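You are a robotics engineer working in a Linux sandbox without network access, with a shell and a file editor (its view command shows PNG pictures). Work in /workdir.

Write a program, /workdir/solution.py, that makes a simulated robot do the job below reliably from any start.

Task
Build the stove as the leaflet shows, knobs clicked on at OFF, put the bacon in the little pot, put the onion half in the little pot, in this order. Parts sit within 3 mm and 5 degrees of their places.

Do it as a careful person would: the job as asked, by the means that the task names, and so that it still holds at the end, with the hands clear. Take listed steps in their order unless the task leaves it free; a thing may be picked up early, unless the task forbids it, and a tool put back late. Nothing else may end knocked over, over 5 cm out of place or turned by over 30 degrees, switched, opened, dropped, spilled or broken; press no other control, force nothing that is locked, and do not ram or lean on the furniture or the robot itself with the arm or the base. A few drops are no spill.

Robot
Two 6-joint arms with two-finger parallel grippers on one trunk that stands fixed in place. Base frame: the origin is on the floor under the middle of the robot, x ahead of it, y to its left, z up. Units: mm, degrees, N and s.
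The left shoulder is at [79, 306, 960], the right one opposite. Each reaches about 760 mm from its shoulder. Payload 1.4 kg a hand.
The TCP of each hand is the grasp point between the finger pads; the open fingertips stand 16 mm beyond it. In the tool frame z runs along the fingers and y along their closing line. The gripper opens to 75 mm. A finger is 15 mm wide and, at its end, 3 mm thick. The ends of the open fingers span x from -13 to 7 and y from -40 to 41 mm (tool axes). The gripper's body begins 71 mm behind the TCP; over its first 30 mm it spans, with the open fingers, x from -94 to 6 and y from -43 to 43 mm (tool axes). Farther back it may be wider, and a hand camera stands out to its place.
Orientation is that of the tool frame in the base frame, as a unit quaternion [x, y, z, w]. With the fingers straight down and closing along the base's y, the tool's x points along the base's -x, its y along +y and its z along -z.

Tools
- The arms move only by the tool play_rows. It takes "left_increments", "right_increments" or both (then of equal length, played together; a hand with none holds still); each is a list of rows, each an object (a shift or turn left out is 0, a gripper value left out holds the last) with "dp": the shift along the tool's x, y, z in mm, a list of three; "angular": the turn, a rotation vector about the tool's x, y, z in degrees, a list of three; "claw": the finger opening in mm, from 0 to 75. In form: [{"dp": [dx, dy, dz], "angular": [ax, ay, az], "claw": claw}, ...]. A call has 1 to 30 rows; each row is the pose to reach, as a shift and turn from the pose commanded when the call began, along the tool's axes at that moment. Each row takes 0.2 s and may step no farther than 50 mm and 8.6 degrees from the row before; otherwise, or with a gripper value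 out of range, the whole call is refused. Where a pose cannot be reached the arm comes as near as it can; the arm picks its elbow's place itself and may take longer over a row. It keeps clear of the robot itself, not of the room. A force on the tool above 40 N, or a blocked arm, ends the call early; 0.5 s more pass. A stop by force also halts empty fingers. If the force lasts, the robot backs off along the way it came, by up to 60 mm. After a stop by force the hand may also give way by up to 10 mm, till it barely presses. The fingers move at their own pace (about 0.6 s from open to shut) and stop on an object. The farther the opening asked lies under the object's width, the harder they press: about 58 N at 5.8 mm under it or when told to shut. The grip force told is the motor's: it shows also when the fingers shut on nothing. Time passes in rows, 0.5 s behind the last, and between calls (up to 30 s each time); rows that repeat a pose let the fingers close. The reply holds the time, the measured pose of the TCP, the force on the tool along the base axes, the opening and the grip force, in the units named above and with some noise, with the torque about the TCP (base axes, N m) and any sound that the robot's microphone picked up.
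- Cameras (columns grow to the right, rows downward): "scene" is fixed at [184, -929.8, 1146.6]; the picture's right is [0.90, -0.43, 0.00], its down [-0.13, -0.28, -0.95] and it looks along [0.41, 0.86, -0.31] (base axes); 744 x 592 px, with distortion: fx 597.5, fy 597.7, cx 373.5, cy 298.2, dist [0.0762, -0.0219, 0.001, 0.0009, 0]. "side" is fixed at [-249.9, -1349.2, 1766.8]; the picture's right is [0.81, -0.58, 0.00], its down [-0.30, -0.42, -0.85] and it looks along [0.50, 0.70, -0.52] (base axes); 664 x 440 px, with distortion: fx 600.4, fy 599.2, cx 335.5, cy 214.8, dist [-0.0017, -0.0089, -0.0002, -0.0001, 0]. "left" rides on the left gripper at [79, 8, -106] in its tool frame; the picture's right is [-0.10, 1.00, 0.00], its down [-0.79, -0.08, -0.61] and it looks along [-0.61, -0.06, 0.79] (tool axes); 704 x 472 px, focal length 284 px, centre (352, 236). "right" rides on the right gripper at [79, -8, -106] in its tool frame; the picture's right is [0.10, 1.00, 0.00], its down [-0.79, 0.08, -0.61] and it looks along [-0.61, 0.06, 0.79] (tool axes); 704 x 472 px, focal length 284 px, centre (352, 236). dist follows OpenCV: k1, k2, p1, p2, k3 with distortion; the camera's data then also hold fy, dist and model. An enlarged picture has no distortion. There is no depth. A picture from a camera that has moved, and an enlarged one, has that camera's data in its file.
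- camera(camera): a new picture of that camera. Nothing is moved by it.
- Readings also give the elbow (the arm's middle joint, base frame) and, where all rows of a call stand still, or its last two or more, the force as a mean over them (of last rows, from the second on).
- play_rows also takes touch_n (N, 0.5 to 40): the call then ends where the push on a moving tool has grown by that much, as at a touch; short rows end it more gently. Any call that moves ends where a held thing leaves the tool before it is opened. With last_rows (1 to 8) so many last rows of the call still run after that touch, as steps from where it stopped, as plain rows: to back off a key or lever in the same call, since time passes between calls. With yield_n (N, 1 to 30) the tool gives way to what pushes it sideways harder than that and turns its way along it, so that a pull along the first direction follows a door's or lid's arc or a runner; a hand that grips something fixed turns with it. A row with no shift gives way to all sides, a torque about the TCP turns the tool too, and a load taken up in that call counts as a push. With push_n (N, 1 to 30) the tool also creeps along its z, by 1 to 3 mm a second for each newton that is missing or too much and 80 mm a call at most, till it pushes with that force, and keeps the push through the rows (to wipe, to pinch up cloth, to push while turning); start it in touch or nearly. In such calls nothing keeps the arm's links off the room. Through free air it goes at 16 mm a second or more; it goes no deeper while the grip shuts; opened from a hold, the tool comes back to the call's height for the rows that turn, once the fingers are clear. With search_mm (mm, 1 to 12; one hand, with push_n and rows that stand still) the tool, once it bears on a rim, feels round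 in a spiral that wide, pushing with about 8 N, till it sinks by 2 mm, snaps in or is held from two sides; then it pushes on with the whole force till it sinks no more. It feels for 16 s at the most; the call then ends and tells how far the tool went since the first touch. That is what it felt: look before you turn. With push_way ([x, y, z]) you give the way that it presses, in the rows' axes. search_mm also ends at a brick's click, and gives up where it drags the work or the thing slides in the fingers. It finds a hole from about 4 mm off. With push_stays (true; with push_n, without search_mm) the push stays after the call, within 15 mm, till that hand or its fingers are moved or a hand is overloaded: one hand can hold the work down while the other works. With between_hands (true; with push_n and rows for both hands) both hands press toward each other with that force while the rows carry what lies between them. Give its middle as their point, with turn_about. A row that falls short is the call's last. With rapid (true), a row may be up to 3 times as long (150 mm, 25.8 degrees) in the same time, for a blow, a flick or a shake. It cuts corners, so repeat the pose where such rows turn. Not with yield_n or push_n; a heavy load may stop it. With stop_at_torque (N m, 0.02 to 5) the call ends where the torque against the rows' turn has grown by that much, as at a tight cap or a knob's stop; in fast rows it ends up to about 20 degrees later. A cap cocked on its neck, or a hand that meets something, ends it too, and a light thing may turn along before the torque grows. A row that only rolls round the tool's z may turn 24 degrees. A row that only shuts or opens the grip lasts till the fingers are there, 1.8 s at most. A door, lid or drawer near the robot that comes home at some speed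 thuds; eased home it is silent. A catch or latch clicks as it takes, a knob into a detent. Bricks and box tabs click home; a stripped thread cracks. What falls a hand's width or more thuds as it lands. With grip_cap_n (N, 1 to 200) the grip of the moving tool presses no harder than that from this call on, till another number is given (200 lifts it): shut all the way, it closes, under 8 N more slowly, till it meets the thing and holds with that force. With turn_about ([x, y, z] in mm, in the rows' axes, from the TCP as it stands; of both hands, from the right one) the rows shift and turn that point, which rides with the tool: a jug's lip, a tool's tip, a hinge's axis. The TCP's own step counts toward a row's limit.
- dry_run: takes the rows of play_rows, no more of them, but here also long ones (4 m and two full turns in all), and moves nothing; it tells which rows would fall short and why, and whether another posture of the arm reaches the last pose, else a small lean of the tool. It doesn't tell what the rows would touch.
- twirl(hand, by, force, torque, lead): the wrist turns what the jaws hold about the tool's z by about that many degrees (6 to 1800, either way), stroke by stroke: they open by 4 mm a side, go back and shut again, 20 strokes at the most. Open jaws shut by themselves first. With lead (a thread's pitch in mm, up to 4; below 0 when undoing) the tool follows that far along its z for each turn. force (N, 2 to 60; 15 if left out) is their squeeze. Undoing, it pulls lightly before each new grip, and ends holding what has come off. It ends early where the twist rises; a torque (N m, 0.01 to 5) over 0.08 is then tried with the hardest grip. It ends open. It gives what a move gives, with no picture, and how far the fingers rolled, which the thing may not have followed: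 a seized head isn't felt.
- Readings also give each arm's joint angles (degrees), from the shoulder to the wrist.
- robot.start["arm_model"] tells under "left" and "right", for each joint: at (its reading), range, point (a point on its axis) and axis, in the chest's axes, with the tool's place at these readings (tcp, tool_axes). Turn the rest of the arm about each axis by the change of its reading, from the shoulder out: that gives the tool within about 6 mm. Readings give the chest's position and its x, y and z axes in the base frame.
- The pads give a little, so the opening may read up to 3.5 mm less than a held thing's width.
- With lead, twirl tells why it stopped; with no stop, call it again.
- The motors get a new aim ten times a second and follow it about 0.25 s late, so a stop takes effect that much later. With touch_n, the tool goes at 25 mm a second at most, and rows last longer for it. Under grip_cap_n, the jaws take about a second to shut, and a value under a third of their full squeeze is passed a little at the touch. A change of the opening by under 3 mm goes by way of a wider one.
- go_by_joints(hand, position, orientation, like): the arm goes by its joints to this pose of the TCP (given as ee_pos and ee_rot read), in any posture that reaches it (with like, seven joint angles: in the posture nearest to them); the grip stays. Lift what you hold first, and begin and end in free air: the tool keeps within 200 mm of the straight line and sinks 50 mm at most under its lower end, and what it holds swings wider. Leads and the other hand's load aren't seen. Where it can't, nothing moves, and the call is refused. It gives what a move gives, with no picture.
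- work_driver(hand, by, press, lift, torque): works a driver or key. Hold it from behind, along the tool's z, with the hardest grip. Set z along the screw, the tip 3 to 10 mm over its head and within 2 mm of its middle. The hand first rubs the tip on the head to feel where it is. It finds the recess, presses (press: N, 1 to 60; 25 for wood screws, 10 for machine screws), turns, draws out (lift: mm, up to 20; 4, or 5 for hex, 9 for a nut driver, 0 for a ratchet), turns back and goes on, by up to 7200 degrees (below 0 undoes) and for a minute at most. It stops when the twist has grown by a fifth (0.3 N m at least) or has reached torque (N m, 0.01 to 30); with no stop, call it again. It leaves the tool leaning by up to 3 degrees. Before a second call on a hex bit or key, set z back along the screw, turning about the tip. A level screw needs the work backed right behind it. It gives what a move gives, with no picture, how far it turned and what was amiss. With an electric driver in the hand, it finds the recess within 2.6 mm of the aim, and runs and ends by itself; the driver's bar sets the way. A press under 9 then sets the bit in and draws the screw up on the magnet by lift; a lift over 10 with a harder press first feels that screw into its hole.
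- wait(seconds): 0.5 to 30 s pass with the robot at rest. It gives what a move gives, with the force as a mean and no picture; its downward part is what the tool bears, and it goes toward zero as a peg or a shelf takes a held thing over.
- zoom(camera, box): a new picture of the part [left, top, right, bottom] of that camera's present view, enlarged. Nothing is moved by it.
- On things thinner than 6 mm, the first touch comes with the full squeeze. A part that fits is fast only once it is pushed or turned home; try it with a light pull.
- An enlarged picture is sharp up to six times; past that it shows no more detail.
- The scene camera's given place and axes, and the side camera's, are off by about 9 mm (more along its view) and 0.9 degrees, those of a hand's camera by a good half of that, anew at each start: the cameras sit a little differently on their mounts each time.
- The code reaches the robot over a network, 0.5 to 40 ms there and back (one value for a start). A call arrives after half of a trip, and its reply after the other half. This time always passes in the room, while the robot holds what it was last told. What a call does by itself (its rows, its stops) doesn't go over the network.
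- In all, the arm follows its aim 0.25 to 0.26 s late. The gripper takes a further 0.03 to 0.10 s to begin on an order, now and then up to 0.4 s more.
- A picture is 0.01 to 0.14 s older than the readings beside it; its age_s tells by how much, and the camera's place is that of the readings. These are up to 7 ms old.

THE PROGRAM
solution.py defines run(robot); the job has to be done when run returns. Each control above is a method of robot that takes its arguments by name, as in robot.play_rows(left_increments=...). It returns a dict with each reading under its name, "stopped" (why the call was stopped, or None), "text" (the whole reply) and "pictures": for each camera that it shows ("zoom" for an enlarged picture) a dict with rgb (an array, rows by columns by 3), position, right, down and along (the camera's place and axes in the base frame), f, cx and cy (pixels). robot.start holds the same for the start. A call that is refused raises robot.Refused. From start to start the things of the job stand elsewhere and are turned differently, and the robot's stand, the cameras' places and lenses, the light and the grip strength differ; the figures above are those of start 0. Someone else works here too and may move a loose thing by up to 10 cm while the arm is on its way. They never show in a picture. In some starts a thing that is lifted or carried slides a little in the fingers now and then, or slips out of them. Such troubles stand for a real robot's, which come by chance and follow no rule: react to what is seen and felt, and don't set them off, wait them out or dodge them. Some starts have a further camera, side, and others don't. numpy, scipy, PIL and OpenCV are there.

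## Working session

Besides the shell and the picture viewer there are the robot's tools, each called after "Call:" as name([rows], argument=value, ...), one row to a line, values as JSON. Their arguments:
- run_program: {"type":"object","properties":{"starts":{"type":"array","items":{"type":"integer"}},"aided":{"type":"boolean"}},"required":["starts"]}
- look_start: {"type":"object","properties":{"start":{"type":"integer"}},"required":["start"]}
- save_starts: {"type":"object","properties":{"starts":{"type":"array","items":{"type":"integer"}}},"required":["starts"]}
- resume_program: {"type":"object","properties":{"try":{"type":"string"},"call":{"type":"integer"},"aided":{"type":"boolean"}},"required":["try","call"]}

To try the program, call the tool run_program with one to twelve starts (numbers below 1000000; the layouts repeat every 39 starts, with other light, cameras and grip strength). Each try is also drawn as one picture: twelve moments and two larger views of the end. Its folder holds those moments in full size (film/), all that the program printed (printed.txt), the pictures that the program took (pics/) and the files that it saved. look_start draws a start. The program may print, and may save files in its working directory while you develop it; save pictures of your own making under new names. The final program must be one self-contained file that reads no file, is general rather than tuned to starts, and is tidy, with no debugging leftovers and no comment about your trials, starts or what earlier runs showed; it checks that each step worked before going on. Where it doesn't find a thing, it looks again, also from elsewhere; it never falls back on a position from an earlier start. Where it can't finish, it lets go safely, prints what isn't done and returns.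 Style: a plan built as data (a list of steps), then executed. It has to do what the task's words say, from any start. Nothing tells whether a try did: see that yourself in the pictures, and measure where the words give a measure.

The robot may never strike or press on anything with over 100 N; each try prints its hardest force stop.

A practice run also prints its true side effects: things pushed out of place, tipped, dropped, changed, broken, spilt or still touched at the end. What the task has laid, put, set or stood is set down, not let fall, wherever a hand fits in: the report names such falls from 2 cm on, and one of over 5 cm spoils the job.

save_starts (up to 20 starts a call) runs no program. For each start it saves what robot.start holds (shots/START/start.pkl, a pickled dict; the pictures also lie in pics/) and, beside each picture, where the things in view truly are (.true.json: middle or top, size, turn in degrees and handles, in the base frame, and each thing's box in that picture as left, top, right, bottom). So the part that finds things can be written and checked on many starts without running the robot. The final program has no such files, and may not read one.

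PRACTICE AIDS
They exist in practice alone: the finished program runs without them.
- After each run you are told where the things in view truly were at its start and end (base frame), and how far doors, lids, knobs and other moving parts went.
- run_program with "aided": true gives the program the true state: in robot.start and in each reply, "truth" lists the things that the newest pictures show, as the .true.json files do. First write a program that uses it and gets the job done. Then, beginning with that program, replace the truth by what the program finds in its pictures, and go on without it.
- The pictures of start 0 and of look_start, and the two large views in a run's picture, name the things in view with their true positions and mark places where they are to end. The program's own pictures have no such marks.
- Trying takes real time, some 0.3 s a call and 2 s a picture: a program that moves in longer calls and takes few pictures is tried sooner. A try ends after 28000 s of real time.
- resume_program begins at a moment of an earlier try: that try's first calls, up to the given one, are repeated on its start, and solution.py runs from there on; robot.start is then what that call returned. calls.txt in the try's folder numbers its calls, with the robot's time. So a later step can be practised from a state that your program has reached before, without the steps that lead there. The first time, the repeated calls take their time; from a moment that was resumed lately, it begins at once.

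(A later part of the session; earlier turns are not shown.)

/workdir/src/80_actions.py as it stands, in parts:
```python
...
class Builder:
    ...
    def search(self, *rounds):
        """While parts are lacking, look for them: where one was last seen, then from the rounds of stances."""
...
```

```bash
cd /workdir; export OMP_NUM_THREADS=1 OPENBLAS_NUM_THREADS=1; cat dev/t_potbias.py; python dev/t_potbias.py '02[5-9]_*' '03[0-4]_*' | cut -c1-150
```

```text
exec(open('/workdir/dev/load.py').read())
rows=[]
for d in sorted(sum((glob.glob(f'/workdir/runs/{p}') for p in sys.argv[1:]),[])):
    run=d.split('/')[-1]
    try: L=getlog(run)
    except Exception as e: continue
    notes=L['notes']; fits={(f['what'],f['i']):f for f in L['fits']}; hand=None; low=None; meas=[]
    for i,l in enumerate(notes):
        if l.startswith(' leg little pot'): leg=l
        m=re.search(r'in hand #(\d+) little pot',l)
        if m: hand=int(m.group(1)); hl=l; stl=notes[i+1]
        if 'lowered' in l: low=np.array(re.search(r'\[(.*?)\]',l).group(1).split(),float)
        m=re.search(r'check #(\d+) little pot',l)
        if m and hand is not None:
            k=int(m.group(1)); T=L['looks'][k]['truth']; lk=L['looks'][hand]; f=fits['in hand',hand]; c=fits['check',k]
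            if not T: continue
            def rel(T):
                st=[t for t in T if t['name']=='table stove'][0]; p=[t for t in T if t['name']=='little pot'][0]
                S=pose(rot_z(st['yaw']),(*st['centre'][:2],792)); return np.array(p['centre'])-carry(S,[82,28,49.9+28]),p['tilt']
            fin,_=rel(T); mid,tilt=rel(lk['truth'])
            tool=lk['tool']; b=unit((f['frame'][:3,3]-tool[:3,3])*[1,1,0]); b=unit(tool[:3,1]*[1,1,0])*np.sign(tool[:3,1]@b); a=unit(np.cross(tool[:3,1],UP)); a*=np.sign(a@(tool[:3,2]-tool[:3,0]))
            A=np.array([a,b,UP]); ms=(c['frame']-c['expected'])[:3,3]
            tl=np.degrees(np.arcsin(tool[:3,2]@a))
            print(run,lk['h'][0],'side %+d tilt %3.0f'%(np.sign(np.cross(a,b)[2]),tl),'final',(A@fin)[:2].round(1),'low',(A@low[:3]).round(1),'lowrot',(A@low[3:]).round(1) if len(low)>3 else '','err',(A@(fin-low[:3]))[:2].round(1),'lean %.1f true %s'%(lean_of(f['frame']),tilt),(A@f['frame'][:3,2]*57.3)[:2].round(1),'sc %.2f'%f['score'],stl.split()[1:3])
            rows.append([*(A@fin)[:2],*(A@(fin-low[:3]))[:2]]); hand=None
rows=np.array(rows); print(len(rows),rows.mean(0),rows.std(0))
025_start1 r side -1 tilt  41 final [-2.8 -0.5] low [-3.2 -0.7 -1.7] lowrot [ 0.2 -0.3  0.1] err [0.4 0.1] lean 3.5 true 3 [0.3 3.5] sc 0.63 ['0.47', 
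025_start16 r side -1 tilt  27 final [1.4 0.2] low [-0.1 -0.7  1. ] lowrot [0.3 0.3 0. ] err [1.6 0.8] lean 3.5 true 3 [1.6 3.2] sc 0.64 ['0.61', '107
025_start5 l side +1 tilt  15 final [-1.6 -1.3] low [-1.2 -0.3 -0.3] lowrot [ 0.4 -0.1  0.1] err [-0.4 -0.9] lean 2.7 true 3 [1.1 2.4] sc 0.62 ['0.58'
025_start6 r side -1 tilt  46 final [ 0.9 -0.4] low [-0.2 -0.1 -1.2] lowrot [-0.1  0.1  0.2] err [ 1.1 -0.2] lean 5.6 true 5 [0.4 5.6] sc 0.57 ['0.57'
027_start3 l side +1 tilt  43 final [0.1 0.7] low [-1.2 -0.3 -0. ] lowrot [-0.1  0.1  0.1] err [1.3 1.1] lean 3.6 true 3 [1.2 3.4] sc 0.65 ['0.55', '1
027_start4 l side +1 tilt  32 final [0. 0.] low [ 0.3  0.7 -0.3] lowrot [0.4 0.4 0. ] err [-0.3 -0.7] lean 4.5 true 4 [0.7 4.5] sc 0.61 ['0.48', '448.
027_start7 r side -1 tilt  40 final [-0.7  0.8] low [-1.   0.2 -1.4] lowrot [ 0.4 -0.2  0.2] err [0.4 0.6] lean 3.2 true 3 [1. 3.] sc 0.64 ['0.60', '9
027_start8 r side +1 tilt  31 final [ 0.8 -2.3] low [-0.6 -2.5  0.1] lowrot [ 1.3  0.6 -0.2] err [1.4 0.1] lean 2.6 true 2 [1.7 2. ] sc 0.67 ['0.61', 
027_start8 l side -1 tilt   0 final [-0.3 -1.7] low [ 0.2 -0.2  1.5] lowrot [0.1 0.4 0.1] err [-0.5 -1.5] lean 3.0 true 3 [1.  2.8] sc 0.59 ['0.60', '
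027_start9 r side -1 tilt  32 final [1.1 4.9] low [-1.   4.  -0.4] lowrot [ 1.8 -0.   1. ] err [2.1 0.9] lean 4.1 true 4 [1.9 3.6] sc 0.64 ['0.57', '1
027_start9 l side +1 tilt  21 final [-2.8 -0. ] low [-1.  -0.3 -0.2] lowrot [-0.5 -0.1 -0. ] err [-1.8  0.3] lean 3.1 true 3 [1.3 2.8] sc 0.65 ['0.68'
027_start9 l side +1 tilt  21 final [0.8 0.7] low [-0.2 -0.4 -0.2] lowrot [-0.4  0.   0.2] err [1.  1.1] lean 2.7 true 3 [1.4 2.3] sc 0.63 ['0.72', '1
028_start0 r side -1 tilt  51 final [ 2.2 -0.6] low [ 1.3 -0.  -1. ] lowrot [ 0.3  0.  -0.2] err [ 0.9 -0.5] lean 3.8 true 3 [1.2 3.6] sc 0.52 ['0.56'
028_start10 r side -1 tilt  36 final [1.3 0.5] low [ 0.6 -0.2 -1.3] lowrot [0.7 0.4 0. ] err [0.7 0.7] lean 4.5 true 4 [0.6 4.5] sc 0.69 ['0.56', '785
028_start12 r side -1 tilt  32 final [-1.5 -1.3] low [-0.5 -0.5  0.8] lowrot [ 0.3 -0.3 -0.7] err [-1.  -0.8] lean 3.4 true 3 [1.2 3.2] sc 0.68 ['0.55
028_start12 l side +1 tilt  22 final [-0.7 -2.1] low [-2.3 -1.  -0.7] lowrot [-0.2 -0.1  0.1] err [ 1.6 -1.1] lean 0.8 true 0 [0.7 0.4] sc 0.64 ['0.54
028_start13 r side -1 tilt  37 final [3. 2.] low [-0.5 -0.3 -1.2] lowrot [ 0.6  0.3 -0.2] err [3.5 2.3] lean 3.2 true 3 [-0.1  3.2] sc 0.61 ['0.47', '
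028_start13 l side -1 tilt   7 final [ 1.5 -2.1] low [ 0.5 -1.1  0.3] lowrot [ 0.4  0.1 -0.2] err [ 1. -1.] lean 2.1 true 2 [0.6 2. ] sc 0.62 ['0.52',
029_start0 r side -1 tilt  52 final [-2.2 -1.8] low [-0.4 -0.4  0.8] lowrot [ 0.6 -0.   0.3] err [-1.8 -1.4] lean 3.7 true 3 [0.2 3.7] sc 0.53 ['0.57'
029_start11 r side -1 tilt  42 final [-2.2 -0.3] low [-0.6 -1.  -0.7] lowrot [ 0.4  1.4 -2. ] err [-1.6  0.7] lean 3.0 true 1 [1.5 2.6] sc 0.61 ['0.57
029_start11 l side +1 tilt  -1 final [ 1.4 -0.1] low [3.8 1.2 0.9] lowrot [ 0.3 -0.3 -0.6] err [-2.4 -1.3] lean 0.6 true 1 [ 0.6 -0.1] sc 0.63 ['0.59'
029_start14 r side -1 tilt  36 final [ 1.4 -0. ] low [-0.4  0.5 -0.3] lowrot [ 0.6 -0.1  0.4] err [ 1.8 -0.5] lean 3.7 true 4 [1.  3.6] sc 0.70 ['0.59
029_start15 l side +1 tilt  40 final [0.7 0.7] low [-1.   0.2 -0.1] lowrot [-0.4 -0.3  0.3] err [1.7 0.5] lean 3.4 true 3 [1.2 3.2] sc 0.62 ['0.50', '
029_start17 l side +1 tilt  33 final [ 1.5 -0.5] low [-0.9 -0.4  0.2] lowrot [-0.3 -0.4  0. ] err [ 2.4 -0.1] lean 4.1 true 4 [1.  3.9] sc 0.63 ['0.54
029_start2 l side -1 tilt  36 final [ 2.7 -0.1] low [0.1 0.1 1.2] lowrot [ 0.6  0.2 -0.1] err [ 2.6 -0.2] lean 3.3 true 3 [1.4 3. ] sc 0.57 ['0.46', '
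030_start18 r side -1 tilt  46 final [-2.1 -0.9] low [-0.9 -0.2 -1.3] lowrot [0.6 0.1 0.2] err [-1.2 -0.7] lean 4.2 true 5 [-0.   4.2] sc 0.68 ['0.54'
030_start18 l side +1 tilt   8 final [-1.4 -0.2] low [-0.4 -0.1 -0.2] lowrot [-0.2  0.   0.2] err [-1. -0.] lean 3.0 true 3 [0.7 2.9] sc 0.62 ['0.54',
030_start19 l side +1 tilt  32 final [ 4.3 -1.1] low [ 1.2 -0.4  0.2] lowrot [ 0.1 -0.2  0.1] err [ 3.2 -0.7] lean 3.6 true 3 [0.6 3.5] sc 0.61 ['0.56
030_start19 l side +1 tilt  -0 final [0. 0.] low [-0.2 -0.8 -0.1] lowrot [-0.1 -0.3  0.1] err [0.2 0.8] lean 3.3 true 3 [1.3 3. ] sc 0.67 ['0.61', '47
030_start41 l side -1 tilt  36 final [0.4 0.2] low [-0.5 -0.4  0.8] lowrot [ 0.2 -0.1  0.1] err [1.  0.6] lean 2.7 true 3 [1.1 2.5] sc 0.58 ['0.45', '
030_start42 l side +1 tilt  43 final [1.5 0.6] low [-0.  -0.5  0.2] lowrot [-0.1 -0.5  0. ] err [1.6 1.1] lean 3.5 true 3 [1.  3.3] sc 0.60 ['0.54', '
030_start44 l side -1 tilt  46 final [0.1 1.4] low [ 0.5  0.5 -0.7] lowrot [0.4 0.6 0.1] err [-0.4  0.9] lean 3.5 true 3 [-0.1  3.5] sc 0.58 ['0.59', 
030_start44 l side +1 tilt  15 final [-0.1 -1.4] low [-0.8 -0.9 -0.8] lowrot [-0.1  0.1  0.1] err [ 0.7 -0.5] lean 3.0 true 3 [0.6 2.9] sc 0.67 ['0.61
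030_start46 r side -1 tilt  40 final [0. 0.] low [-0.8  0.1 -0.2] lowrot [ 0.1 -0.3  0.1] err [ 0.8 -0.1] lean 1.3 true 1 [1.1 0.7] sc 0.58 ['0.61', '
030_start48 r side -1 tilt  31 final [2.2 0.5] low [-0.2 -0.3 -0.7] lowrot [ 0.6 -0.1  0.5] err [2.4 0.8] lean 3.4 true 3 [1.5 3.1] sc 0.66 ['0.59', '
030_start48 l side +1 tilt  21 final [0.8 0.6] low [-1.3 -0.1 -0.1] lowrot [-0.4  0.2  0.3] err [2.1 0.7] lean 2.7 true 3 [1.4 2.3] sc 0.64 ['0.55', '
030_start51 r side -1 tilt  27 final [ 1.3 -1.5] low [ 0.1 -1.3  0.2] lowrot [0.3 0.2 0.2] err [ 1.3 -0.2] lean 3.1 true 3 [0.7 3.1] sc 0.65 ['0.56', 
030_start51 l side +1 tilt  15 final [0.8 0.6] low [-0.6  0.3  0. ] lowrot [0.2 0.3 0.1] err [1.3 0.4] lean 3.0 true 3 [1.6 2.5] sc 0.63 ['0.57', '231
030_start55 r side -1 tilt  28 final [1.4 0.2] low [ 0.5 -0.3 -0.3] lowrot [ 0.7  0.3 -0. ] err [0.9 0.4] lean 5.2 true 5 [0.4 5.1] sc 0.70 ['0.54', '
032_start40 r side -1 tilt  43 final [-1.9 -1.1] low [-0.8 -0.6 -1.6] lowrot [ 1.3 -0.2  0.2] err [-1.1 -0.5] lean 6.0 true 5 [0.6 6. ] sc 0.64 ['0.59
032_start40 l side +1 tilt  33 final [ 1.3 -1.5] low [ 0.2 -0.2 -0.4] lowrot [-0.3  0.1  0.3] err [ 1.1 -1.3] lean 3.8 true 4 [0.7 3.8] sc 0.65 ['0.58
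032_start43 l side +1 tilt  32 final [2.2 0.5] low [ 0.   0.1 -0.4] lowrot [ 0.4 -0.1  0. ] err [2.2 0.5] lean 4.3 true 4 [0.9 4.2] sc 0.64 ['0.62', '
032_start43 l side +1 tilt  32 final [ 1.4 -0.1] low [-0.5  0.2 -0.9] lowrot [-0.2  0.3  0.2] err [ 1.9 -0.3] lean 3.2 true 3 [1.4 2.9] sc 0.61 ['0.63
032_start45 r side +1 tilt  52 final [-1.3 -1.5] low [ 0.7 -0.7  1.7] lowrot [-0.4 -0.4 -0.2] err [-1.9 -0.9] lean 2.5 true 3 [-1.   2.3] sc 0.45 ['0.
032_start45 l side +1 tilt  41 final [ 1.4 -0.1] low [-0.7  0.4 -0.2] lowrot [ 0.7 -0.1  0. ] err [ 2.2 -0.5] lean 2.8 true 3 [0.3 2.8] sc 0.58 ['0.52
032_start53 r side -1 tilt  39 final [ 2.  -0.9] low [-0.1  0.  -1.4] lowrot [-0.  -0.1  0.3] err [ 2.1 -1. ] lean 3.7 true 4 [1.9 3.2] sc 0.65 ['0.56
032_start60 r side -1 tilt  43 final [0. 0.] low [-0.9 -0.6 -1.8] lowrot [ 0.5 -0.1  0.3] err [0.9 0.6] lean 3.5 true 3 [1.2 3.3] sc 0.67 ['0.50', '83
032_start61 l side -1 tilt  40 final [0.7 0.8] low [-0.5 -0.1  0.4] lowrot [ 0.1 -0.1  0. ] err [1.2 0.9] lean 4.5 true 4 [0.5 4.4] sc 0.65 ['0.58', '
032_start64 l side -1 tilt  27 final [0.7 1.2] low [ 0.6 -0.7 -0. ] lowrot [ 0.3 -0.4 -0.3] err [0.1 1.9] lean 2.9 true 3 [-0.4  2.9] sc 0.63 ['0.52',
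032_start66 r side -1 tilt  36 final [ 2.8 -1. ] low [ 0.5  0.2 -1. ] lowrot [ 0.5  0.1 -0. ] err [ 2.3 -1.2] lean 4.0 true 4 [1.7 3.6] sc 0.68 ['0.54
032_start66 r side -1 tilt  36 final [ 2.2 -1.4] low [ 0.2  0.3 -0.8] lowrot [ 0.   0.4 -0. ] err [ 2.  -1.7] lean 4.4 true 4 [1.  4.3] sc 0.67 ['0.55
032_start78 r side -1 tilt  52 final [-1.4 -1.2] low [ 0.1 -0.2 -0.3] lowrot [0.4 0.1 0.1] err [-1.5 -1. ] lean 5.0 true 3 [1.8 4.7] sc 0.57 ['0.56', 
032_start78 r side -1 tilt  53 final [-4.1 -1.4] low [-1.  -0.2 -1.4] lowrot [ 0.9 -0.1  0. ] err [-3.1 -1.2] lean 3.6 true 3 [0.4 3.6] sc 0.55 ['0.56
032_start78 r side -1 tilt  52 final [-2.  -2.1] low [-1.3 -0.1 -0.4] lowrot [ 0.4 -0.2 -0.1] err [-0.7 -2. ] lean 3.9 true 3 [2.3 3.1] sc 0.56 ['0.57
033_start41 l side -1 tilt  37 final [-0.1 -0.6] low [-0.1 -0.3  1.1] lowrot [ 0.3 -0.3  0.1] err [-0.  -0.3] lean 2.2 true 3 [1.2 1.9] sc 0.53 ['0.45
033_start41 l side -1 tilt   0 final [1.8 0.5] low [1.1 0.2 0.9] lowrot [ 0.2  0.1 -0. ] err [0.7 0.3] lean 2.9 true 3 [0.9 2.7] sc 0.59 ['0.55', '343
033_start41 l side -1 tilt   0 final [1.8 0.5] low [0.6 0.  1. ] lowrot [ 0.1 -0.1  0. ] err [1.2 0.5] lean 2.9 true 2 [0.8 2.8] sc 0.58 ['0.57', '360
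033_start46 r side -1 tilt  40 final [0.1 1.4] low [-0.  -0.1 -0.9] lowrot [0.4 0.3 0.2] err [0.1 1.5] lean 3.1 true 3 [1. 3.] sc 0.61 ['0.56', '935.5
033_start46 l side +1 tilt  32 final [ 3.4 -1.1] low [ 0.5 -0.6 -0.5] lowrot [-0.1 -0.3 -0.1] err [ 3.  -0.4] lean 2.7 true 2 [1.4 2.3] sc 0.65 ['0.59
033_start46 l side +1 tilt  33 final [ 4.2 -0.4] low [ 1.1 -0.5 -0.6] lowrot [-0.6 -0.1  0.1] err [3.1 0.1] lean 3.6 true 3 [1.2 3.3] sc 0.67 ['0.59',
033_start46 l side +1 tilt  32 final [ 2.8 -0.3] low [ 0.1 -0.  -0.6] lowrot [-0.1 -0.1 -0.1] err [ 2.7 -0.3] lean 3.0 true 3 [1.3 2.7] sc 0.65 ['0.62
033_start46 l side +1 tilt  33 final [ 1.4 -0.1] low [-1.2  0.1 -1.1] lowrot [-0.4  0.  -0.2] err [ 2.6 -0.2] lean 3.3 true 3 [1.3 3. ] sc 0.63 ['0.62
033_start48 r side -1 tilt  32 final [ 2.  -0.9] low [-1.   0.2 -0.2] lowrot [0.2 0.  0.3] err [ 3.  -1.1] lean 3.1 true 3 [1.  2.9] sc 0.66 ['0.59', 
033_start51 r side -1 tilt  27 final [ 0.6 -0.8] low [-0.  -1.   0.4] lowrot [0.2 0.2 0.2] err [0.7 0.3] lean 3.0 true 3 [1.4 2.7] sc 0.62 ['0.57', '1
033_start56 l side +1 tilt  32 final [1.4 0.9] low [-0.4 -0.3  0.3] lowrot [-0.4 -0.2  0.2] err [1.8 1.1] lean 3.9 true 4 [0.2 3.9] sc 0.63 ['0.62', '
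033_start56 l side -1 tilt   8 final [-0.4 -2.9] low [-0.3 -0.4  0.1] lowrot [ 0.6 -0.1 -0. ] err [-0.  -2.6] lean 1.5 true 2 [0.7 1.3] sc 0.60 ['0.54
033_start56 l side -1 tilt   8 final [-0.5 -1.5] low [-0.8  0.4 -0.2] lowrot [ 0.  -0.1 -0.3] err [ 0.3 -1.9] lean 2.2 true 3 [0.6 2.2] sc 0.61 ['0.54
033_start59 l side +1 tilt  16 final [ 2.5 -1.1] low [ 1.1 -0.6  0.4] lowrot [-0.  -0.4 -0. ] err [ 1.5 -0.5] lean 3.3 true 3 [-0.6  3.2] sc 0.58 ['0.
033_start62 r side -1 tilt  27 final [ 1.4 -0.1] low [-1.1  0.2 -0.3] lowrot [ 0.5 -0.2  0.1] err [ 2.5 -0.3] lean 3.2 true 3 [1.2 3. ] sc 0.62 ['0.55
033_start63 r side -1 tilt  32 final [2.1 0.7] low [ 1.  -0.4  0.5] lowrot [0.7 0.4 0.3] err [1.1 1.1] lean 4.2 true 4 [1.2 4. ] sc 0.66 ['0.51', '101
033_start63 l side +1 tilt  21 final [0. 0.] low [-1.1 -0.5 -1. ] lowrot [-0.5 -0.   0.1] err [1.1 0.5] lean 3.5 true 3 [1.4 3.2] sc 0.67 ['0.58', '19
033_start65 l side +1 tilt  51 final [-0.2 -2.8] low [-0.6  0.  -0.6] lowrot [-0.1  0.1  0.2] err [ 0.4 -2.8] lean 4.0 true 4 [1.7 3.6] sc 0.49 ['0.63
033_start65 l side +1 tilt  16 final [ 0.8 -0.6] low [ 0.2 -0.5 -0.2] lowrot [-0.1 -0.2  0.1] err [ 0.7 -0.1] lean 0.5 true 1 [0.3 0.4] sc 0.70 ['0.58
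033_start67 r side -1 tilt  33 final [0.7 0.7] low [ 0.3  0.2 -0.6] lowrot [0.3 0.1 0.2] err [0.4 0.5] lean 0.6 true 1 [-0.1  0.6] sc 0.65 ['0.58', '1
034_start100 l side +1 tilt  36 final [0. 0.] low [-0.3 -0.9  0.7] lowrot [-0.7  0.4 -0.1] err [0.3 0.9] lean 3.3 true 3 [0.1 3.3] sc 0.55 ['0.44', '3
034_start117 r side -1 tilt  53 final [ 2.2 -0.5] low [-0.9 -0.3 -0.2] lowrot [ 0.4 -0.4  0.2] err [ 3.1 -0.2] lean 4.1 true 3 [1.4 3.8] sc 0.64 ['0.6
034_start79 r side -1 tilt  38 final [-1.4 -0.1] low [-0.4 -0.1  0.1] lowrot [ 0.6 -0.   0. ] err [-1. -0.] lean 1.6 true 1 [0.9 1.3] sc 0.66 ['0.52',
034_start81 l side +1 tilt  43 final [1.5 0.6] low [-0.5 -0.5 -0.4] lowrot [-0.3  0.   0. ] err [2.  1.1] lean 3.9 true 4 [0.8 3.8] sc 0.64 ['0.57', '
034_start86 r side +1 tilt  32 final [ 0.7 -0.9] low [0.6 0.4 0.3] lowrot [ 1.2  0.2 -0.1] err [ 0.1 -1.3] lean 2.9 true 3 [0.7 2.8] sc 0.64 ['0.57', 
034_start89 r side -1 tilt  40 final [-2.5  1.9] low [-2.7 -0.4 -0.1] lowrot [ 0.1  0.2 -1.8] err [0.2 2.3] lean 3.5 true 2 [3.1 1.7] sc 0.60 ['0.62',
034_start89 l side +1 tilt  -1 final [-1.4  0.1] low [ 1.2 -0.3 -0.1] lowrot [ 0.4  0.6 -0.9] err [-2.6  0.4] lean 0.6 true 1 [ 0.5 -0.3] sc 0.63 ['0.
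034_start91 r side -1 tilt  36 final [0.9 1.4] low [ 0.1 -0.1  0.7] lowrot [ 0.1  0.3 -0.2] err [0.8 1.5] lean 0.5 true 0 [0.5 0.1] sc 0.67 ['0.49', '
034_start93 l side +1 tilt  39 final [ 0.7 -0.7] low [-0.7 -0.6  1.5] lowrot [ 0.  -0.1  0. ] err [ 1.4 -0.1] lean 4.3 true 5 [-3.2  2.9] sc 0.66 ['0.
034_start94 r side -1 tilt  28 final [1.4 0.1] low [-0.3 -0.2 -0.4] lowrot [ 0.4 -0.2  0.1] err [1.7 0.3] lean 0.8 true 0 [0.5 0.6] sc 0.57 ['0.58', '
034_start96 r side +1 tilt  46 final [ 0.3 -2.8] low [ 0.4 -0.7  0. ] lowrot [-0.2 -0.3 -0.3] err [-0.1 -2.1] lean 2.9 true 3 [1.2 2.7] sc 0.61 ['0.49
034_start96 l side +1 tilt  16 final [-0.8 -0.7] low [-0.8 -0.2 -0. ] lowrot [-0.3  0.3  0.2] err [ 0.  -0.4] lean 1.8 true 2 [0.9 1.5] sc 0.63 ['0.60
86 [ 0.55 -0.3   0.8  -0.09] [1.62 1.19 1.42 1.01]
```

```bash
cd /workdir; cat > tools/foodlow.py <<'EOF'
import glob,re,sys
import numpy as np
R=[]
for f in sorted(sum((glob.glob(f'/workdir/runs/{p}/dbg.txt') for p in sys.argv[1:]),[])):
    lines=open(f).read().splitlines(); leg=None; out=[]
    for l in lines:
        if l.startswith(' leg '): leg=l; n=0
        if 'lowered' in l and leg and 'final True' in leg and ('bacon' in leg or 'onion' in leg):
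            v=[float(x) for x in re.findall(r'-?\d+\.?\d*',l)]
            m=re.search(r'(left|right) ([\d.]+) tilt ([\d.]+)',leg)
            out.append('%s %s c%.0f t%.0f xy%.1f z%.1f F%.0f,%.0f'%(leg.split()[1][:3],m[1][0],float(m[2]),float(m[3]),np.hypot(v[0],v[1]),v[2],np.hypot(v[6],v[7]),v[8])); R.append(v[2])
    print(f.split('/')[-2],' | '.join(out))
print(np.mean(R),np.std(R))
EOF
python tools/foodlow.py '03[0-4]_*'; cat dev/t_foodgap.py
```

```text
030_start18 bac l c4 t33 xy1.0 z-2.8 F3,2 | oni l c15 t8 xy1.1 z1.0 F6,1
030_start19 bac l c4 t33 xy0.3 z-0.1 F0,2 | oni l c10 t22 xy0.8 z-1.1 F1,1
030_start39 
030_start41 bac l c3 t28 xy0.7 z-0.5 F0,1 | oni l c11 t8 xy1.0 z-0.6 F0,2
030_start42 bac l c6 t33 xy1.0 z-1.3 F1,3 | oni l c11 t22 xy0.2 z-3.2 F1,2
030_start44 bac l c3 t28 xy0.1 z-2.3 F1,1 | oni l c15 t28 xy0.3 z-2.4 F1,2
030_start46 bac r c9 t44 xy1.2 z0.3 F1,1 | oni l c12 t41 xy0.5 z-2.5 F1,2
030_start48 bac l c4 t41 xy0.9 z-1.0 F0,3 | oni r c19 t44 xy0.7 z-1.9 F1,3
030_start51 bac l c4 t28 xy2.0 z-1.6 F0,3 | oni r c16 t41 xy0.5 z-2.5 F2,2
030_start55 bac r c4 t33 xy1.5 z-0.8 F2,5 | oni l c12 t41 xy1.9 z0.3 F1,3
031_start20 bac l c3 t33 xy0.3 z-1.8 F1,2 | oni l c9 t8 xy1.5 z-5.2 F4,0
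031_start21 bac l c5 t44 xy2.0 z-1.7 F1,2 | oni r c22 t50 xy6.4 z9.8 F0,3 | oni r c22 t50 xy5.8 z8.5 F2,4 | oni r c22 t50 xy6.8 z10.3 F1,3 | oni r c22 t50 xy7.1 z9.3 F2,5 | oni r c22 t50 xy6.3 z9.9 F1,3 | oni r c22 t50 xy8.4 z8.5 F2,4 | oni r c22 t50 xy5.0 z9.1 F1,3 | oni r c22 t50 xy5.5 z8.9 F1,3 | oni r c22 t50 xy4.7 z9.0 F0,3 | oni r c22 t50 xy4.6 z7.7 F1,4 | oni r c22 t50 xy8.2 z22.8 F2,5 | oni r c22 t50 xy8.3 z22.6 F4,7 | oni r c22 t50 xy11.0 z8.7 F4,19 | oni r c22 t50 xy10.2 z7.9 F6,22 | oni l c15 t28 xy0.6 z-2.6 F1,1
031_start22 bac l c3 t33 xy0.7 z0.4 F1,2 | oni l c9 t16 xy1.3 z-3.5 F1,2
031_start23 bac l c4 t33 xy1.9 z-0.7 F0,1 | oni r c10 t16 xy1.7 z-3.8 F7,1
031_start24 bac r c5 t37 xy0.1 z-2.0 F1,2 | oni r c16 t28 xy1.7 z-4.4 F0,2
031_start25 bac l c10 t53 xy9.7 z15.6 F2,5 | bac l c10 t53 xy10.0 z14.8 F3,6 | bac l c10 t53 xy1.5 z4.7 F3,4 | bac l c10 t53 xy5.6 z4.4 F5,4 | oni l c10 t22 xy4.5 z2.1 F0,2 | oni l c10 t22 xy6.2 z0.4 F2,3
031_start26 bac l c6 t47 xy0.8 z-1.3 F0,2 | oni l c14 t28 xy0.3 z-2.6 F1,1
031_start27 bac r c10 t41 xy1.5 z-2.2 F1,2 | oni r c25 t16 xy0.4 z-3.1 F8,-0
031_start28 bac l c5 t44 xy1.1 z-0.8 F0,2 | oni r c20 t44 xy1.5 z-3.1 F1,2
032_start40 bac r c10 t47 xy0.9 z-3.1 F1,2 | oni l c27 t16 xy2.8 z6.6 F6,1 | oni l c27 t16 xy0.9 z-7.8 F1,1
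032_start43 bac l c3 t41 xy0.7 z-2.2 F0,2 | oni l c20 t16 xy0.5 z-3.5 F1,1
032_start45 bac l c7 t44 xy1.5 z0.5 F1,2 | oni l c33 t37 xy2.8 z1.3 F1,0
032_start53 bac l c4 t41 xy2.4 z-5.3 F2,1 | oni r c31 t8 xy1.1 z-3.5 F0,2
032_start59 
032_start60 bac l c5 t44 xy0.6 z-2.5 F1,2 | oni l c18 t22 xy1.4 z-3.4 F8,0
032_start61 bac l c3 t33 xy1.0 z-2.1 F1,1 | oni l c9 t16 xy0.2 z-3.0 F1,2
032_start64 bac l c3 t37 xy1.9 z-1.4 F0,2 | oni l c8 t22 xy1.7 z-3.8 F0,1
032_start66 bac r c10 t41 xy1.3 z-2.1 F1,2 | oni r c25 t16 xy1.1 z-2.9 F8,0
032_start78 bac r c19 t44 xy0.7 z-1.9 F1,2 | oni r c50 t50 xy1.0 z-1.1 F0,2
033_start41 bac l c10 t44 xy0.8 z0.9 F1,2 | oni l c12 t0 xy0.4 z0.5 F1,1
033_start46 bac r c9 t44 xy2.0 z-5.7 F2,2 | oni l c11 t44 xy3.0 z0.1 F1,2
033_start48 bac l c4 t41 xy0.4 z-1.9 F1,2 | oni l c8 t16 xy1.1 z-2.1 F7,1
033_start51 bac l c3 t33 xy1.4 z-1.1 F1,2 | oni r c16 t41 xy1.4 z-3.7 F1,2
033_start56 bac l c3 t33 xy1.1 z-0.9 F2,2 | oni l c11 t22 xy1.2 z-1.0 F1,1
033_start59 bac l c3 t33 xy1.3 z-0.2 F7,1 | oni l c16 t10 xy0.8 z-0.7 F7,-0
033_start62 bac l c4 t37 xy0.4 z-2.0 F1,2 | oni r c17 t41 xy1.4 z-0.1 F0,2
033_start63 bac r c5 t37 xy0.6 z0.2 F7,0 | oni r c19 t16 xy1.4 z-2.6 F0,2
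033_start65 bac l c6 t44 xy1.1 z-2.4 F0,2 | oni l c8 t16 xy1.0 z-3.2 F8,-0
033_start67 bac l c5 t44 xy0.3 z-1.9 F1,2 | oni l c9 t22 xy0.4 z-2.9 F1,1
034_start100 bac l c3 t33 xy1.0 z-2.7 F1,2 | oni l c13 t16 xy0.9 z-2.3 F0,2
034_start117 
034_start79 bac r c10 t47 xy0.5 z-5.0 F1,3 | oni l c20 t28 xy0.3 z-4.1 F0,1
034_start81 bac l c5 t37 xy1.1 z-1.8 F1,1 | oni l c10 t22 xy0.5 z0.1 F1,2
034_start86 bac l c4 t41 xy0.5 z-1.7 F0,2 | oni l c7 t10 xy1.8 z-2.0 F2,2
034_start89 bac l c6 t44 xy3.7 z0.3 F1,1 | oni l c6 t0 xy5.5 z-0.3 F0,2
034_start91 bac r c8 t44 xy2.3 z2.6 F1,2 | oni l c6 t0 xy1.6 z-1.6 F1,1
034_start93 bac l c3 t33 xy2.3 z-1.3 F2,2 | oni l c10 t16 xy2.0 z-0.5 F1,1
034_start94 bac r c3 t33 xy1.0 z-2.0 F0,2 | oni r c10 t22 xy0.9 z-2.7 F1,2
034_start96 bac l c4 t37 xy0.6 z-1.3 F0,2 | oni l c7 t8 xy1.1 z-0.4 F7,0
0.3182882882882883 5.287583428323798
exec(open('/workdir/dev/load.py').read())
import glob
for d in sorted(sum((glob.glob(f'/workdir/runs/{p}') for p in sys.argv[1:]),[])):
    run=d.split('/')[-1]
    try: L=getlog(run)
    except Exception as e: print(run,e); continue
    notes=L['notes']; out=[]; pot=None; leg=None; last=None
    for i,l in enumerate(notes):
        if l.startswith(' leg'): leg=l
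        m=re.search(r'check #(\d+) (little pot|bacon|onion half)',l)
        if 'lowered' in l: low=np.array(re.search(r'\[(.*?)\]',l).group(1).split(),float)[:3]
        if m:
            T=L['looks'][int(m.group(1))]['truth']
            if not T: continue
            p=[t for t in T if t['name']=='little pot']
            if not p: continue
            now=np.r_[p[0]['centre'][:2],p[0]['yaw']]
            if m.group(2)!='little pot' and pot is not None and leg is not last:
                w=leg.split(); k=w.index('tilt'); last=leg
                print(run,m.group(2)[:5],w[k-2],'cost',w[k-1],'tilt',w[k+1],'low',low,'pot moved',now-pot)
            pot=now
```

```bash
cd /workdir; cat dev/debug.py; cat src/45_gripper.py src/55_scene.py
```

```text
import pickle,time
np.set_printoptions(precision=2,suppress=True,linewidth=200)
DBG=dict(follow=[],looks=[],notes=[])
def debug_follow(arm,motors,ways,path,push):
    DBG['follow'].append(dict(h=arm.hand,want=motors,ways=ways,got=arm.motors.copy(),order=arm.order.copy(),path=np.array(path),held=arm.held.kind.name if arm.held else None,grip=arm.grip,push=push,trim=arm.trim.copy(),clock=arm.reply['clock'],force=arm.reply[arm.hand+'_wrist_force']))
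def debug_look(arm,view,picture,reply):
    view.truth=reply.get('truth')
    view.index=len(DBG['looks'])
    DBG['looks'].append(dict(h=arm.hand,pic={k:(v if k!='rgb' else cv2.imencode('.png',v)[1]) for k,v in picture.items()},angles=view.angles,frame=view.frame.copy(),width=arm.width,mount=arm.mount,tool=arm.tool,truth=view.truth))
def debug_save(robot,**more):
    pickle.dump(dict({k:v for k,v in DBG.items() if k!='file'},start=robot.start,**more),open('log.pkl','wb'))
def debug_note(*what):
    def fmt(x):
        if isinstance(x,(float,np.floating)): return '%.2f'%x
        if isinstance(x,(list,tuple)): return '('+' '.join(fmt(y) for y in x)+')'
        return str(x)
    line=' '.join(fmt(x) for x in what); DBG['notes'].append(line)
    if DBG.get('echo'): print(line)
    if DBG.get('file'): DBG['file'].write(line+'\n'); DBG['file'].flush()
def debug_play(arm,reply):
    extra=[l for l in reply['text'].splitlines() if not l.startswith(('clock','left_','right_','chest ','left joints','right joints','stops so far','truth'))]
    if reply['stopped'] or extra: debug_note('   REPLY',reply['stopped'],extra,[k for k in reply if not k.startswith(('clock','left','right','chest ','text','stopped','pictures','truth'))])
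def debug_start(robot):
    DBG['file']=open('dbg.txt','w'); DBG['t0']=time.time(); DBG['fits']=[]; return Spy(robot)
def debug_fit(what,view,kind,fit,expected,others,axes=None):
    d=difference(fit.frame,expected)
    if axes is not None: d=np.kron(np.eye(2),axes[:3,:3]).T@d
    debug_note('  ',what,'#%d'%view.index,kind.name,fit.score,int(fit.count),d,'lean',lean_of(fit.frame),'z',fit.frame[2,3])
    if what=='check' and getattr(view,'truth',None): debug_truth(view.truth,kind,fit,expected,axes)
    if 'fits' in DBG: DBG['fits'].append(dict(what=what,i=view.index,kind=KINDS_BY_NAME(kind),frame=fit.frame,expected=expected,view=view.frame.copy(),score=fit.score,others=[(SHAPE_INDEX(s),f) for s,f in others]))
ALLK=[KNOB,BASE,RING,COVER,SUPPORT,POT,ONION,BACON,BACON_ON_SIDE,BACON_ON_END]
def KINDS_BY_NAME(kind): return [k is kind for k in ALLK].index(True)
def SHAPE_INDEX(shape): return ([k.shape is shape for k in ALLK]+[shape is STOVE,True]).index(True)
class Spy:
    def __init__(s,robot): s.r=robot; s.start=robot.start; s.Refused=robot.Refused; DBG['calls']=[]
    def __getattr__(s,name):
        def call(**kw):
            rep=getattr(s.r,name)(**kw); DBG['calls'].append((name,kw,{k:v for k,v in rep.items() if k!='pictures'})); return rep
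        return call
TRUE_NAMES={'alloy base':'alloy ring base','black cover':'black flame cover','brass ring':'brass flame ring','knob':'stove knob'}
def debug_truth(T,kind,fit,expected,stove):
    try:
        if isinstance(T,dict): T=T.get('things',T)
        st=[t for t in T if t['name']=='table stove'][0]; S=pose(rot_z(st['yaw']),(*st['centre'][:2],792))
        if stove is None: return
        want=inverse(stove)@expected
        c=[(carry(inverse(S),t['centre'])-want[:3,3],t) for t in T if t['name']==TRUE_NAMES.get(kind.name,kind.name) and 'centre' in t]
        d,t=min(c,key=lambda p:length(p[0][:2]))
        debug_note('      TRUE',kind.name,d[:2],'z',t['centre'][2],'yaw',float(wrap(t['yaw']-st['yaw']-yaw_of(want),kind.period or 1)),'tilt',t['tilt'])
    except Exception as e: debug_note('      no truth',repr(e))
_run=run
def run(robot):
    try: _run(robot)
    finally: debug_save(robot)
# ---------------------------------------------------------------- the gripper

# A finger's corners in the tool frame, with y counted from its pad.
FINGER_FRONT = np.array([(6, 0, 14.1), (6, 2.6, 14.1), (5.6, 7.6, -11.9), (6.6, 23.5, -52.9)])
FINGER_BACK = np.array([(-6.8, 0, 14.1), (-43.5, 1.7, -28.2), (-95, 0, -53)])
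OPEN = 75.0


def on_finger(points, width, side):
    return (np.asarray(points, float) + [0, width / 2, 0]) * [1, side, 1]


def finger_edges(width):
    """The edges of both fingers that the hand's camera sees."""
    shape, facing = Shape(1.5), (1, 0, -1)
    for side in (-1, 1):
        corners = on_finger(np.vstack([FINGER_BACK[1::-1], FINGER_FRONT]), width, side)
        for i in range(5):
            shape.line(corners[i], corners[i + 1], facing, facing, spacing=0.7 if i == 2 else None)
    return shape


def gripper_mask(view, tool, width):
    """The pixels that the hand itself covers."""
    hulls = [[(x, y, z) for x, z in ((8, -61), (8, -100), (-95, -72), (-95, -100)) for y in (-62, 62)]]
    for side in (-1, 1):
        waist = [FINGER_FRONT[2], (6, 0, -12), (-30, 0, -12)]
        hulls.append(on_finger([*FINGER_FRONT[:2], FINGER_BACK[0], *waist], width, side))
        hulls.append(on_finger([*waist, FINGER_FRONT[3], (6, 0, -62), (6, 23, -72), *FINGER_BACK[1:], (-95, 0, -62)],
                               width, side))
    mask = np.ones(view.rgb.shape[:2], np.uint8)
    for hull in hulls:
        pixels = np.clip(view.project(carry(tool, hull)), -20000, 20000).astype(np.int32)
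        cv2.fillConvexPoly(mask, cv2.convexHull(pixels), 0)
    return (cv2.distanceTransform(mask, cv2.DIST_L2, 3) < view.f / 90 + 1).astype(np.uint8)


def camera_mount(picture, nominal, width):
    """The camera's true pose in the tool frame, from where the open fingers show in its picture."""
    view, fingers = View(picture, nominal), [(finger_edges(width), HOME)]
    depths = [pose(None, nominal[:3, 2] * depth) for depth in range(-12, 13, 3)]
    fits = [refine([view], fingers, HOME, spread(5, 0.4), reach=1.5, start=frame)
            for _, frame in slide(view, fingers, depths, 14, grain=0.5, keep=4)]
    return inverse(max(fits, key=lambda fit: fit.score).frame) @ nominal


def hand_points(width):
    """Rows of point (tool frame) and padding that stand for the hand with its camera."""
    rows = []
    for side, z in itertools.product((-1, 1), (16, 12, 8, *range(3, -54, -7))):
        thickness = np.interp(-z, -FINGER_FRONT[1:, 2], FINGER_FRONT[1:, 1])
        back = np.interp(-z, (-16, 28, 41, 53), (-6.8, -43.5, -62, -95))
        section = [(x, thickness, z) for x in np.linspace(6, back, 1 + math.ceil((6 - back) / 14))]
        rows += [(*point, 0.0) for point in on_finger([*section, (6, 0, z), (back, 0, z)], width, side)]
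    rows += [(x, y, -66, 6) for x in (2, -44, -90) for y in range(-56, 57, 16)]
    rows += [(x, 0, -113, 12) for x in (20, 40, 60)]
    rows += [(87 + x, y, -111 + z, 6) for x, z in ((-16, -2), (16, 2), (2, -16), (-2, 16)) for y in (-19, 0, 19)]
    return np.array(rows + [(-44, 0, z, 40) for z in (-110, -166, -240)] + [(-95, 0, -180, 45)])


# ---------------------------------------------------------------- what stands where

ROBOT_BLOCKS = [Block(shift(39), 866, (125, 434), 10)] + [
    Block(pose(None, shoulder(side)), 100, radius=70) for side in SIDES.values()]
WORKTOP = 740.0
FAR = (3000.0, 3000.0)


class Thing:
    """A part: loose, with its pose in the base frame, or built in, with its pose on the stove."""

    def __init__(self, kind, frame):
        self.kind, self.frame = kind, frame


def beside(block, points):
    """How far points lie outside a block's outline, and how high above its top."""
    local = carry(inverse(block.frame), points)
    outside = np.abs(local[..., :2]) - block.half
    distance = np.linalg.norm(np.maximum(outside, 0), axis=-1) + np.minimum(outside.max(-1), 0) - block.radius
    return np.abs(distance) - block.wall if block.wall else distance, local[..., 2] - block.top


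def placed(blocks, frame):
    return [block._replace(frame=frame @ block.frame) for block in blocks]


def gaps(blocks, tools, points, enough=30.0):
    """The gap between each block and points (with their padding) that ride with each of the tool poses."""
    world = points[:, :3] @ tools[:, :3, :3].transpose(0, 2, 1) + tools[:, None, :3, 3]
    result = np.full((len(blocks), len(tools)), enough)
    x, y, z = world.transpose(2, 0, 1).astype(np.float32)
    margin = (points[:, 3] + enough).astype(np.float32)
    for row, block in zip(result, blocks):
        (a, b, c), (cx, cy, cz) = block.frame[:3, 2].tolist(), block.frame[:3, 3].tolist()
        size = math.hypot(*block.half) + block.radius + block.wall + margin + 40 * math.hypot(a, b)
        near = ((np.abs(x - cx) < size) & (np.abs(y - cy) < size)
                & (a * x + b * y + c * z < a * cx + b * cy + c * cz + block.top + margin))
        which, point = np.nonzero(near)
        np.minimum.at(row, which, np.maximum(*beside(block, world[which, point])) - points[point, 3])
    return result


class Scene:
    """All that the robot knows of the table."""

    def __init__(self, calibration):
        self.calibration, self.boards, self.loose, self.built = calibration, [], [], []

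    @property
    def stove(self):
        return self.calibration.stove

    @property
    def table(self):
        return self.stove[2, 3] - STOVE_HEIGHT

    @property
    def pot(self):
        return next(thing for thing in self.built if thing.kind is POT)

    def things(self, *without):
        """Kind and pose in the base frame of each part."""
        return ([(thing.kind, thing.frame) for thing in self.loose if thing not in without]
                + [(thing.kind, self.stove @ thing.frame) for thing in self.built if thing not in without])

    def build_in(self, thing, seat):
        self.loose.remove(thing)
        self.built.append(thing)
        thing.frame = seat

    def lacking(self, name=None):
        """How many parts, or how many of that name, are not known."""
        known = [kind.name for kind, _ in self.things()]
        return sum(number - known.count(kinds[0].name) for kinds, number in PARTS if name in (None, kinds[0].name))

    def taken(self, kind, frame):
        """Whether a known part is in the way of one that would lie there."""
        return any(length((place - frame)[:2, 3]) < 0.82 * (other.radius + kind.radius)
                   for other, place in self.things()
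                   if other.name == kind.name or place[2, 3] + other.height > frame[2, 3] + 4)

    def bodies(self, *without):
        return [(kind.shape, frame) for kind, frame in self.things(*without)]

    def extent(self):
        """Two corners of the part of the table that the stove and the boards take up."""
        corners = np.vstack([carry(self.stove, rectangle(*STOVE_HALF, 0))]
                            + [carry(board, rectangle(*BOARD_HALF, 0)) for board in self.boards])
        return corners.min(0)[:2], corners.max(0)[:2]

    def blocks(self, without=None):
        """All obstacles. The hand stays in front of the leaflet and the clutter, and near the boards."""
        low, high = self.extent()
        blocks = ROBOT_BLOCKS + placed(STOVE_BLOCKS, self.stove) + [
            Block(HOME, self.table, FAR),
            Block(pose(rot_y(-63), (high[0] + 25, 0, self.table)), 0, FAR),
            Block(pose(rot_x(90), (0, high[1] + 170, 0)), 0, FAR),
            Block(pose(rot_x(-90), (0, low[1] - 300, 0)), 0, FAR)]
        for board in self.boards:
            blocks += placed(BOARD_BLOCKS, board)
        for kind, frame in self.things(without):
            blocks += placed(kind.blocks, frame)
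        return blocks

    def ledges(self):
        """The level faces over the table on which a part may lie: the boards, the stove and what is built on it."""
        built = [Block(self.stove @ thing.frame, POT_FLOOR if thing.kind is POT else thing.kind.height,
                       radius=thing.kind.radius) for thing in self.built if thing.kind.name not in FOOD]
        return [BOARD_BLOCKS[0]._replace(frame=at) for at in self.boards] + placed(STOVE_BLOCKS, self.stove) + built

    def grounded(self, places):
        """Points on the surface at these places (x, y)."""
        points = np.concatenate([places, np.full_like(places[..., :1], self.table)], -1)
        for ledge in self.ledges():
            points[..., 2] = np.where(beside(ledge, points)[0] < 0, ledge.frame[2, 3] + ledge.top, points[..., 2])
        return points

    def rests(self, kind, place, yaw):
        """The poses in which a part may lie about there: flat, or leaning on a board's edge."""
        round_about = self.grounded(place[:2] + np.vstack([circle(11, 0), 0 * UP])[:, :2])
        frames = [pose(rot_z(yaw), (*place[:2], level)) for level in np.unique(round_about[:, 2])]
        for ledge in self.ledges()[:len(self.boards)]:
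            distance, *steps = beside(ledge, np.r_[place[:2], 0] + np.eye(4, 3, -1)[:3])[0]
            outward = unit(np.r_[np.array(steps) - distance, 0])
            profile = kind.shape.edges[:, :3] @ np.c_[outward @ rot_z(yaw), UP]
            extent = -profile[profile[:, 1] < BOARD_HEIGHT - 1, 0].min()
            for lean in range(3, 40) if -8 < distance < extent + 3 else ():
                away, height = (profile @ rot_z(lean)[:2, :2]).T
                if (height[away < -np.clip(distance, 2, extent - 3)] - height.min() > BOARD_HEIGHT - 0.3).all():
                    rotation = turn(np.cross(UP, outward) * lean) @ rot_z(yaw)
                    frames.append(pose(rotation, (*place[:2], self.table - height.min())))
                    break
        return frames

    def free_spots(self, thing):
        """Flat places between and on the boards where a part can be set down for a while."""
        low, high = self.extent()
        radius = thing.kind.radius
        spots = self.grounded(floor_grid(low + [radius - 35, radius], high - radius, 30).reshape(-1, 2))
        rim = self.grounded(spots[:, None, :2] + circle(radius + 6, 0)[:, :2])
        free = (np.ptp(rim[..., 2], axis=1) < 1) & (spots[:, 2] < self.table + 2 * BOARD_HEIGHT)
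        for block in self.blocks(thing):
            distance, height = beside(block, spots)
            free &= (distance > radius + (14 if thing.kind is not POT else 26)) | (height > -1) | (
                (height > -BOARD_HEIGHT - 1) & (distance > radius + 6))
        return spots[free]
```

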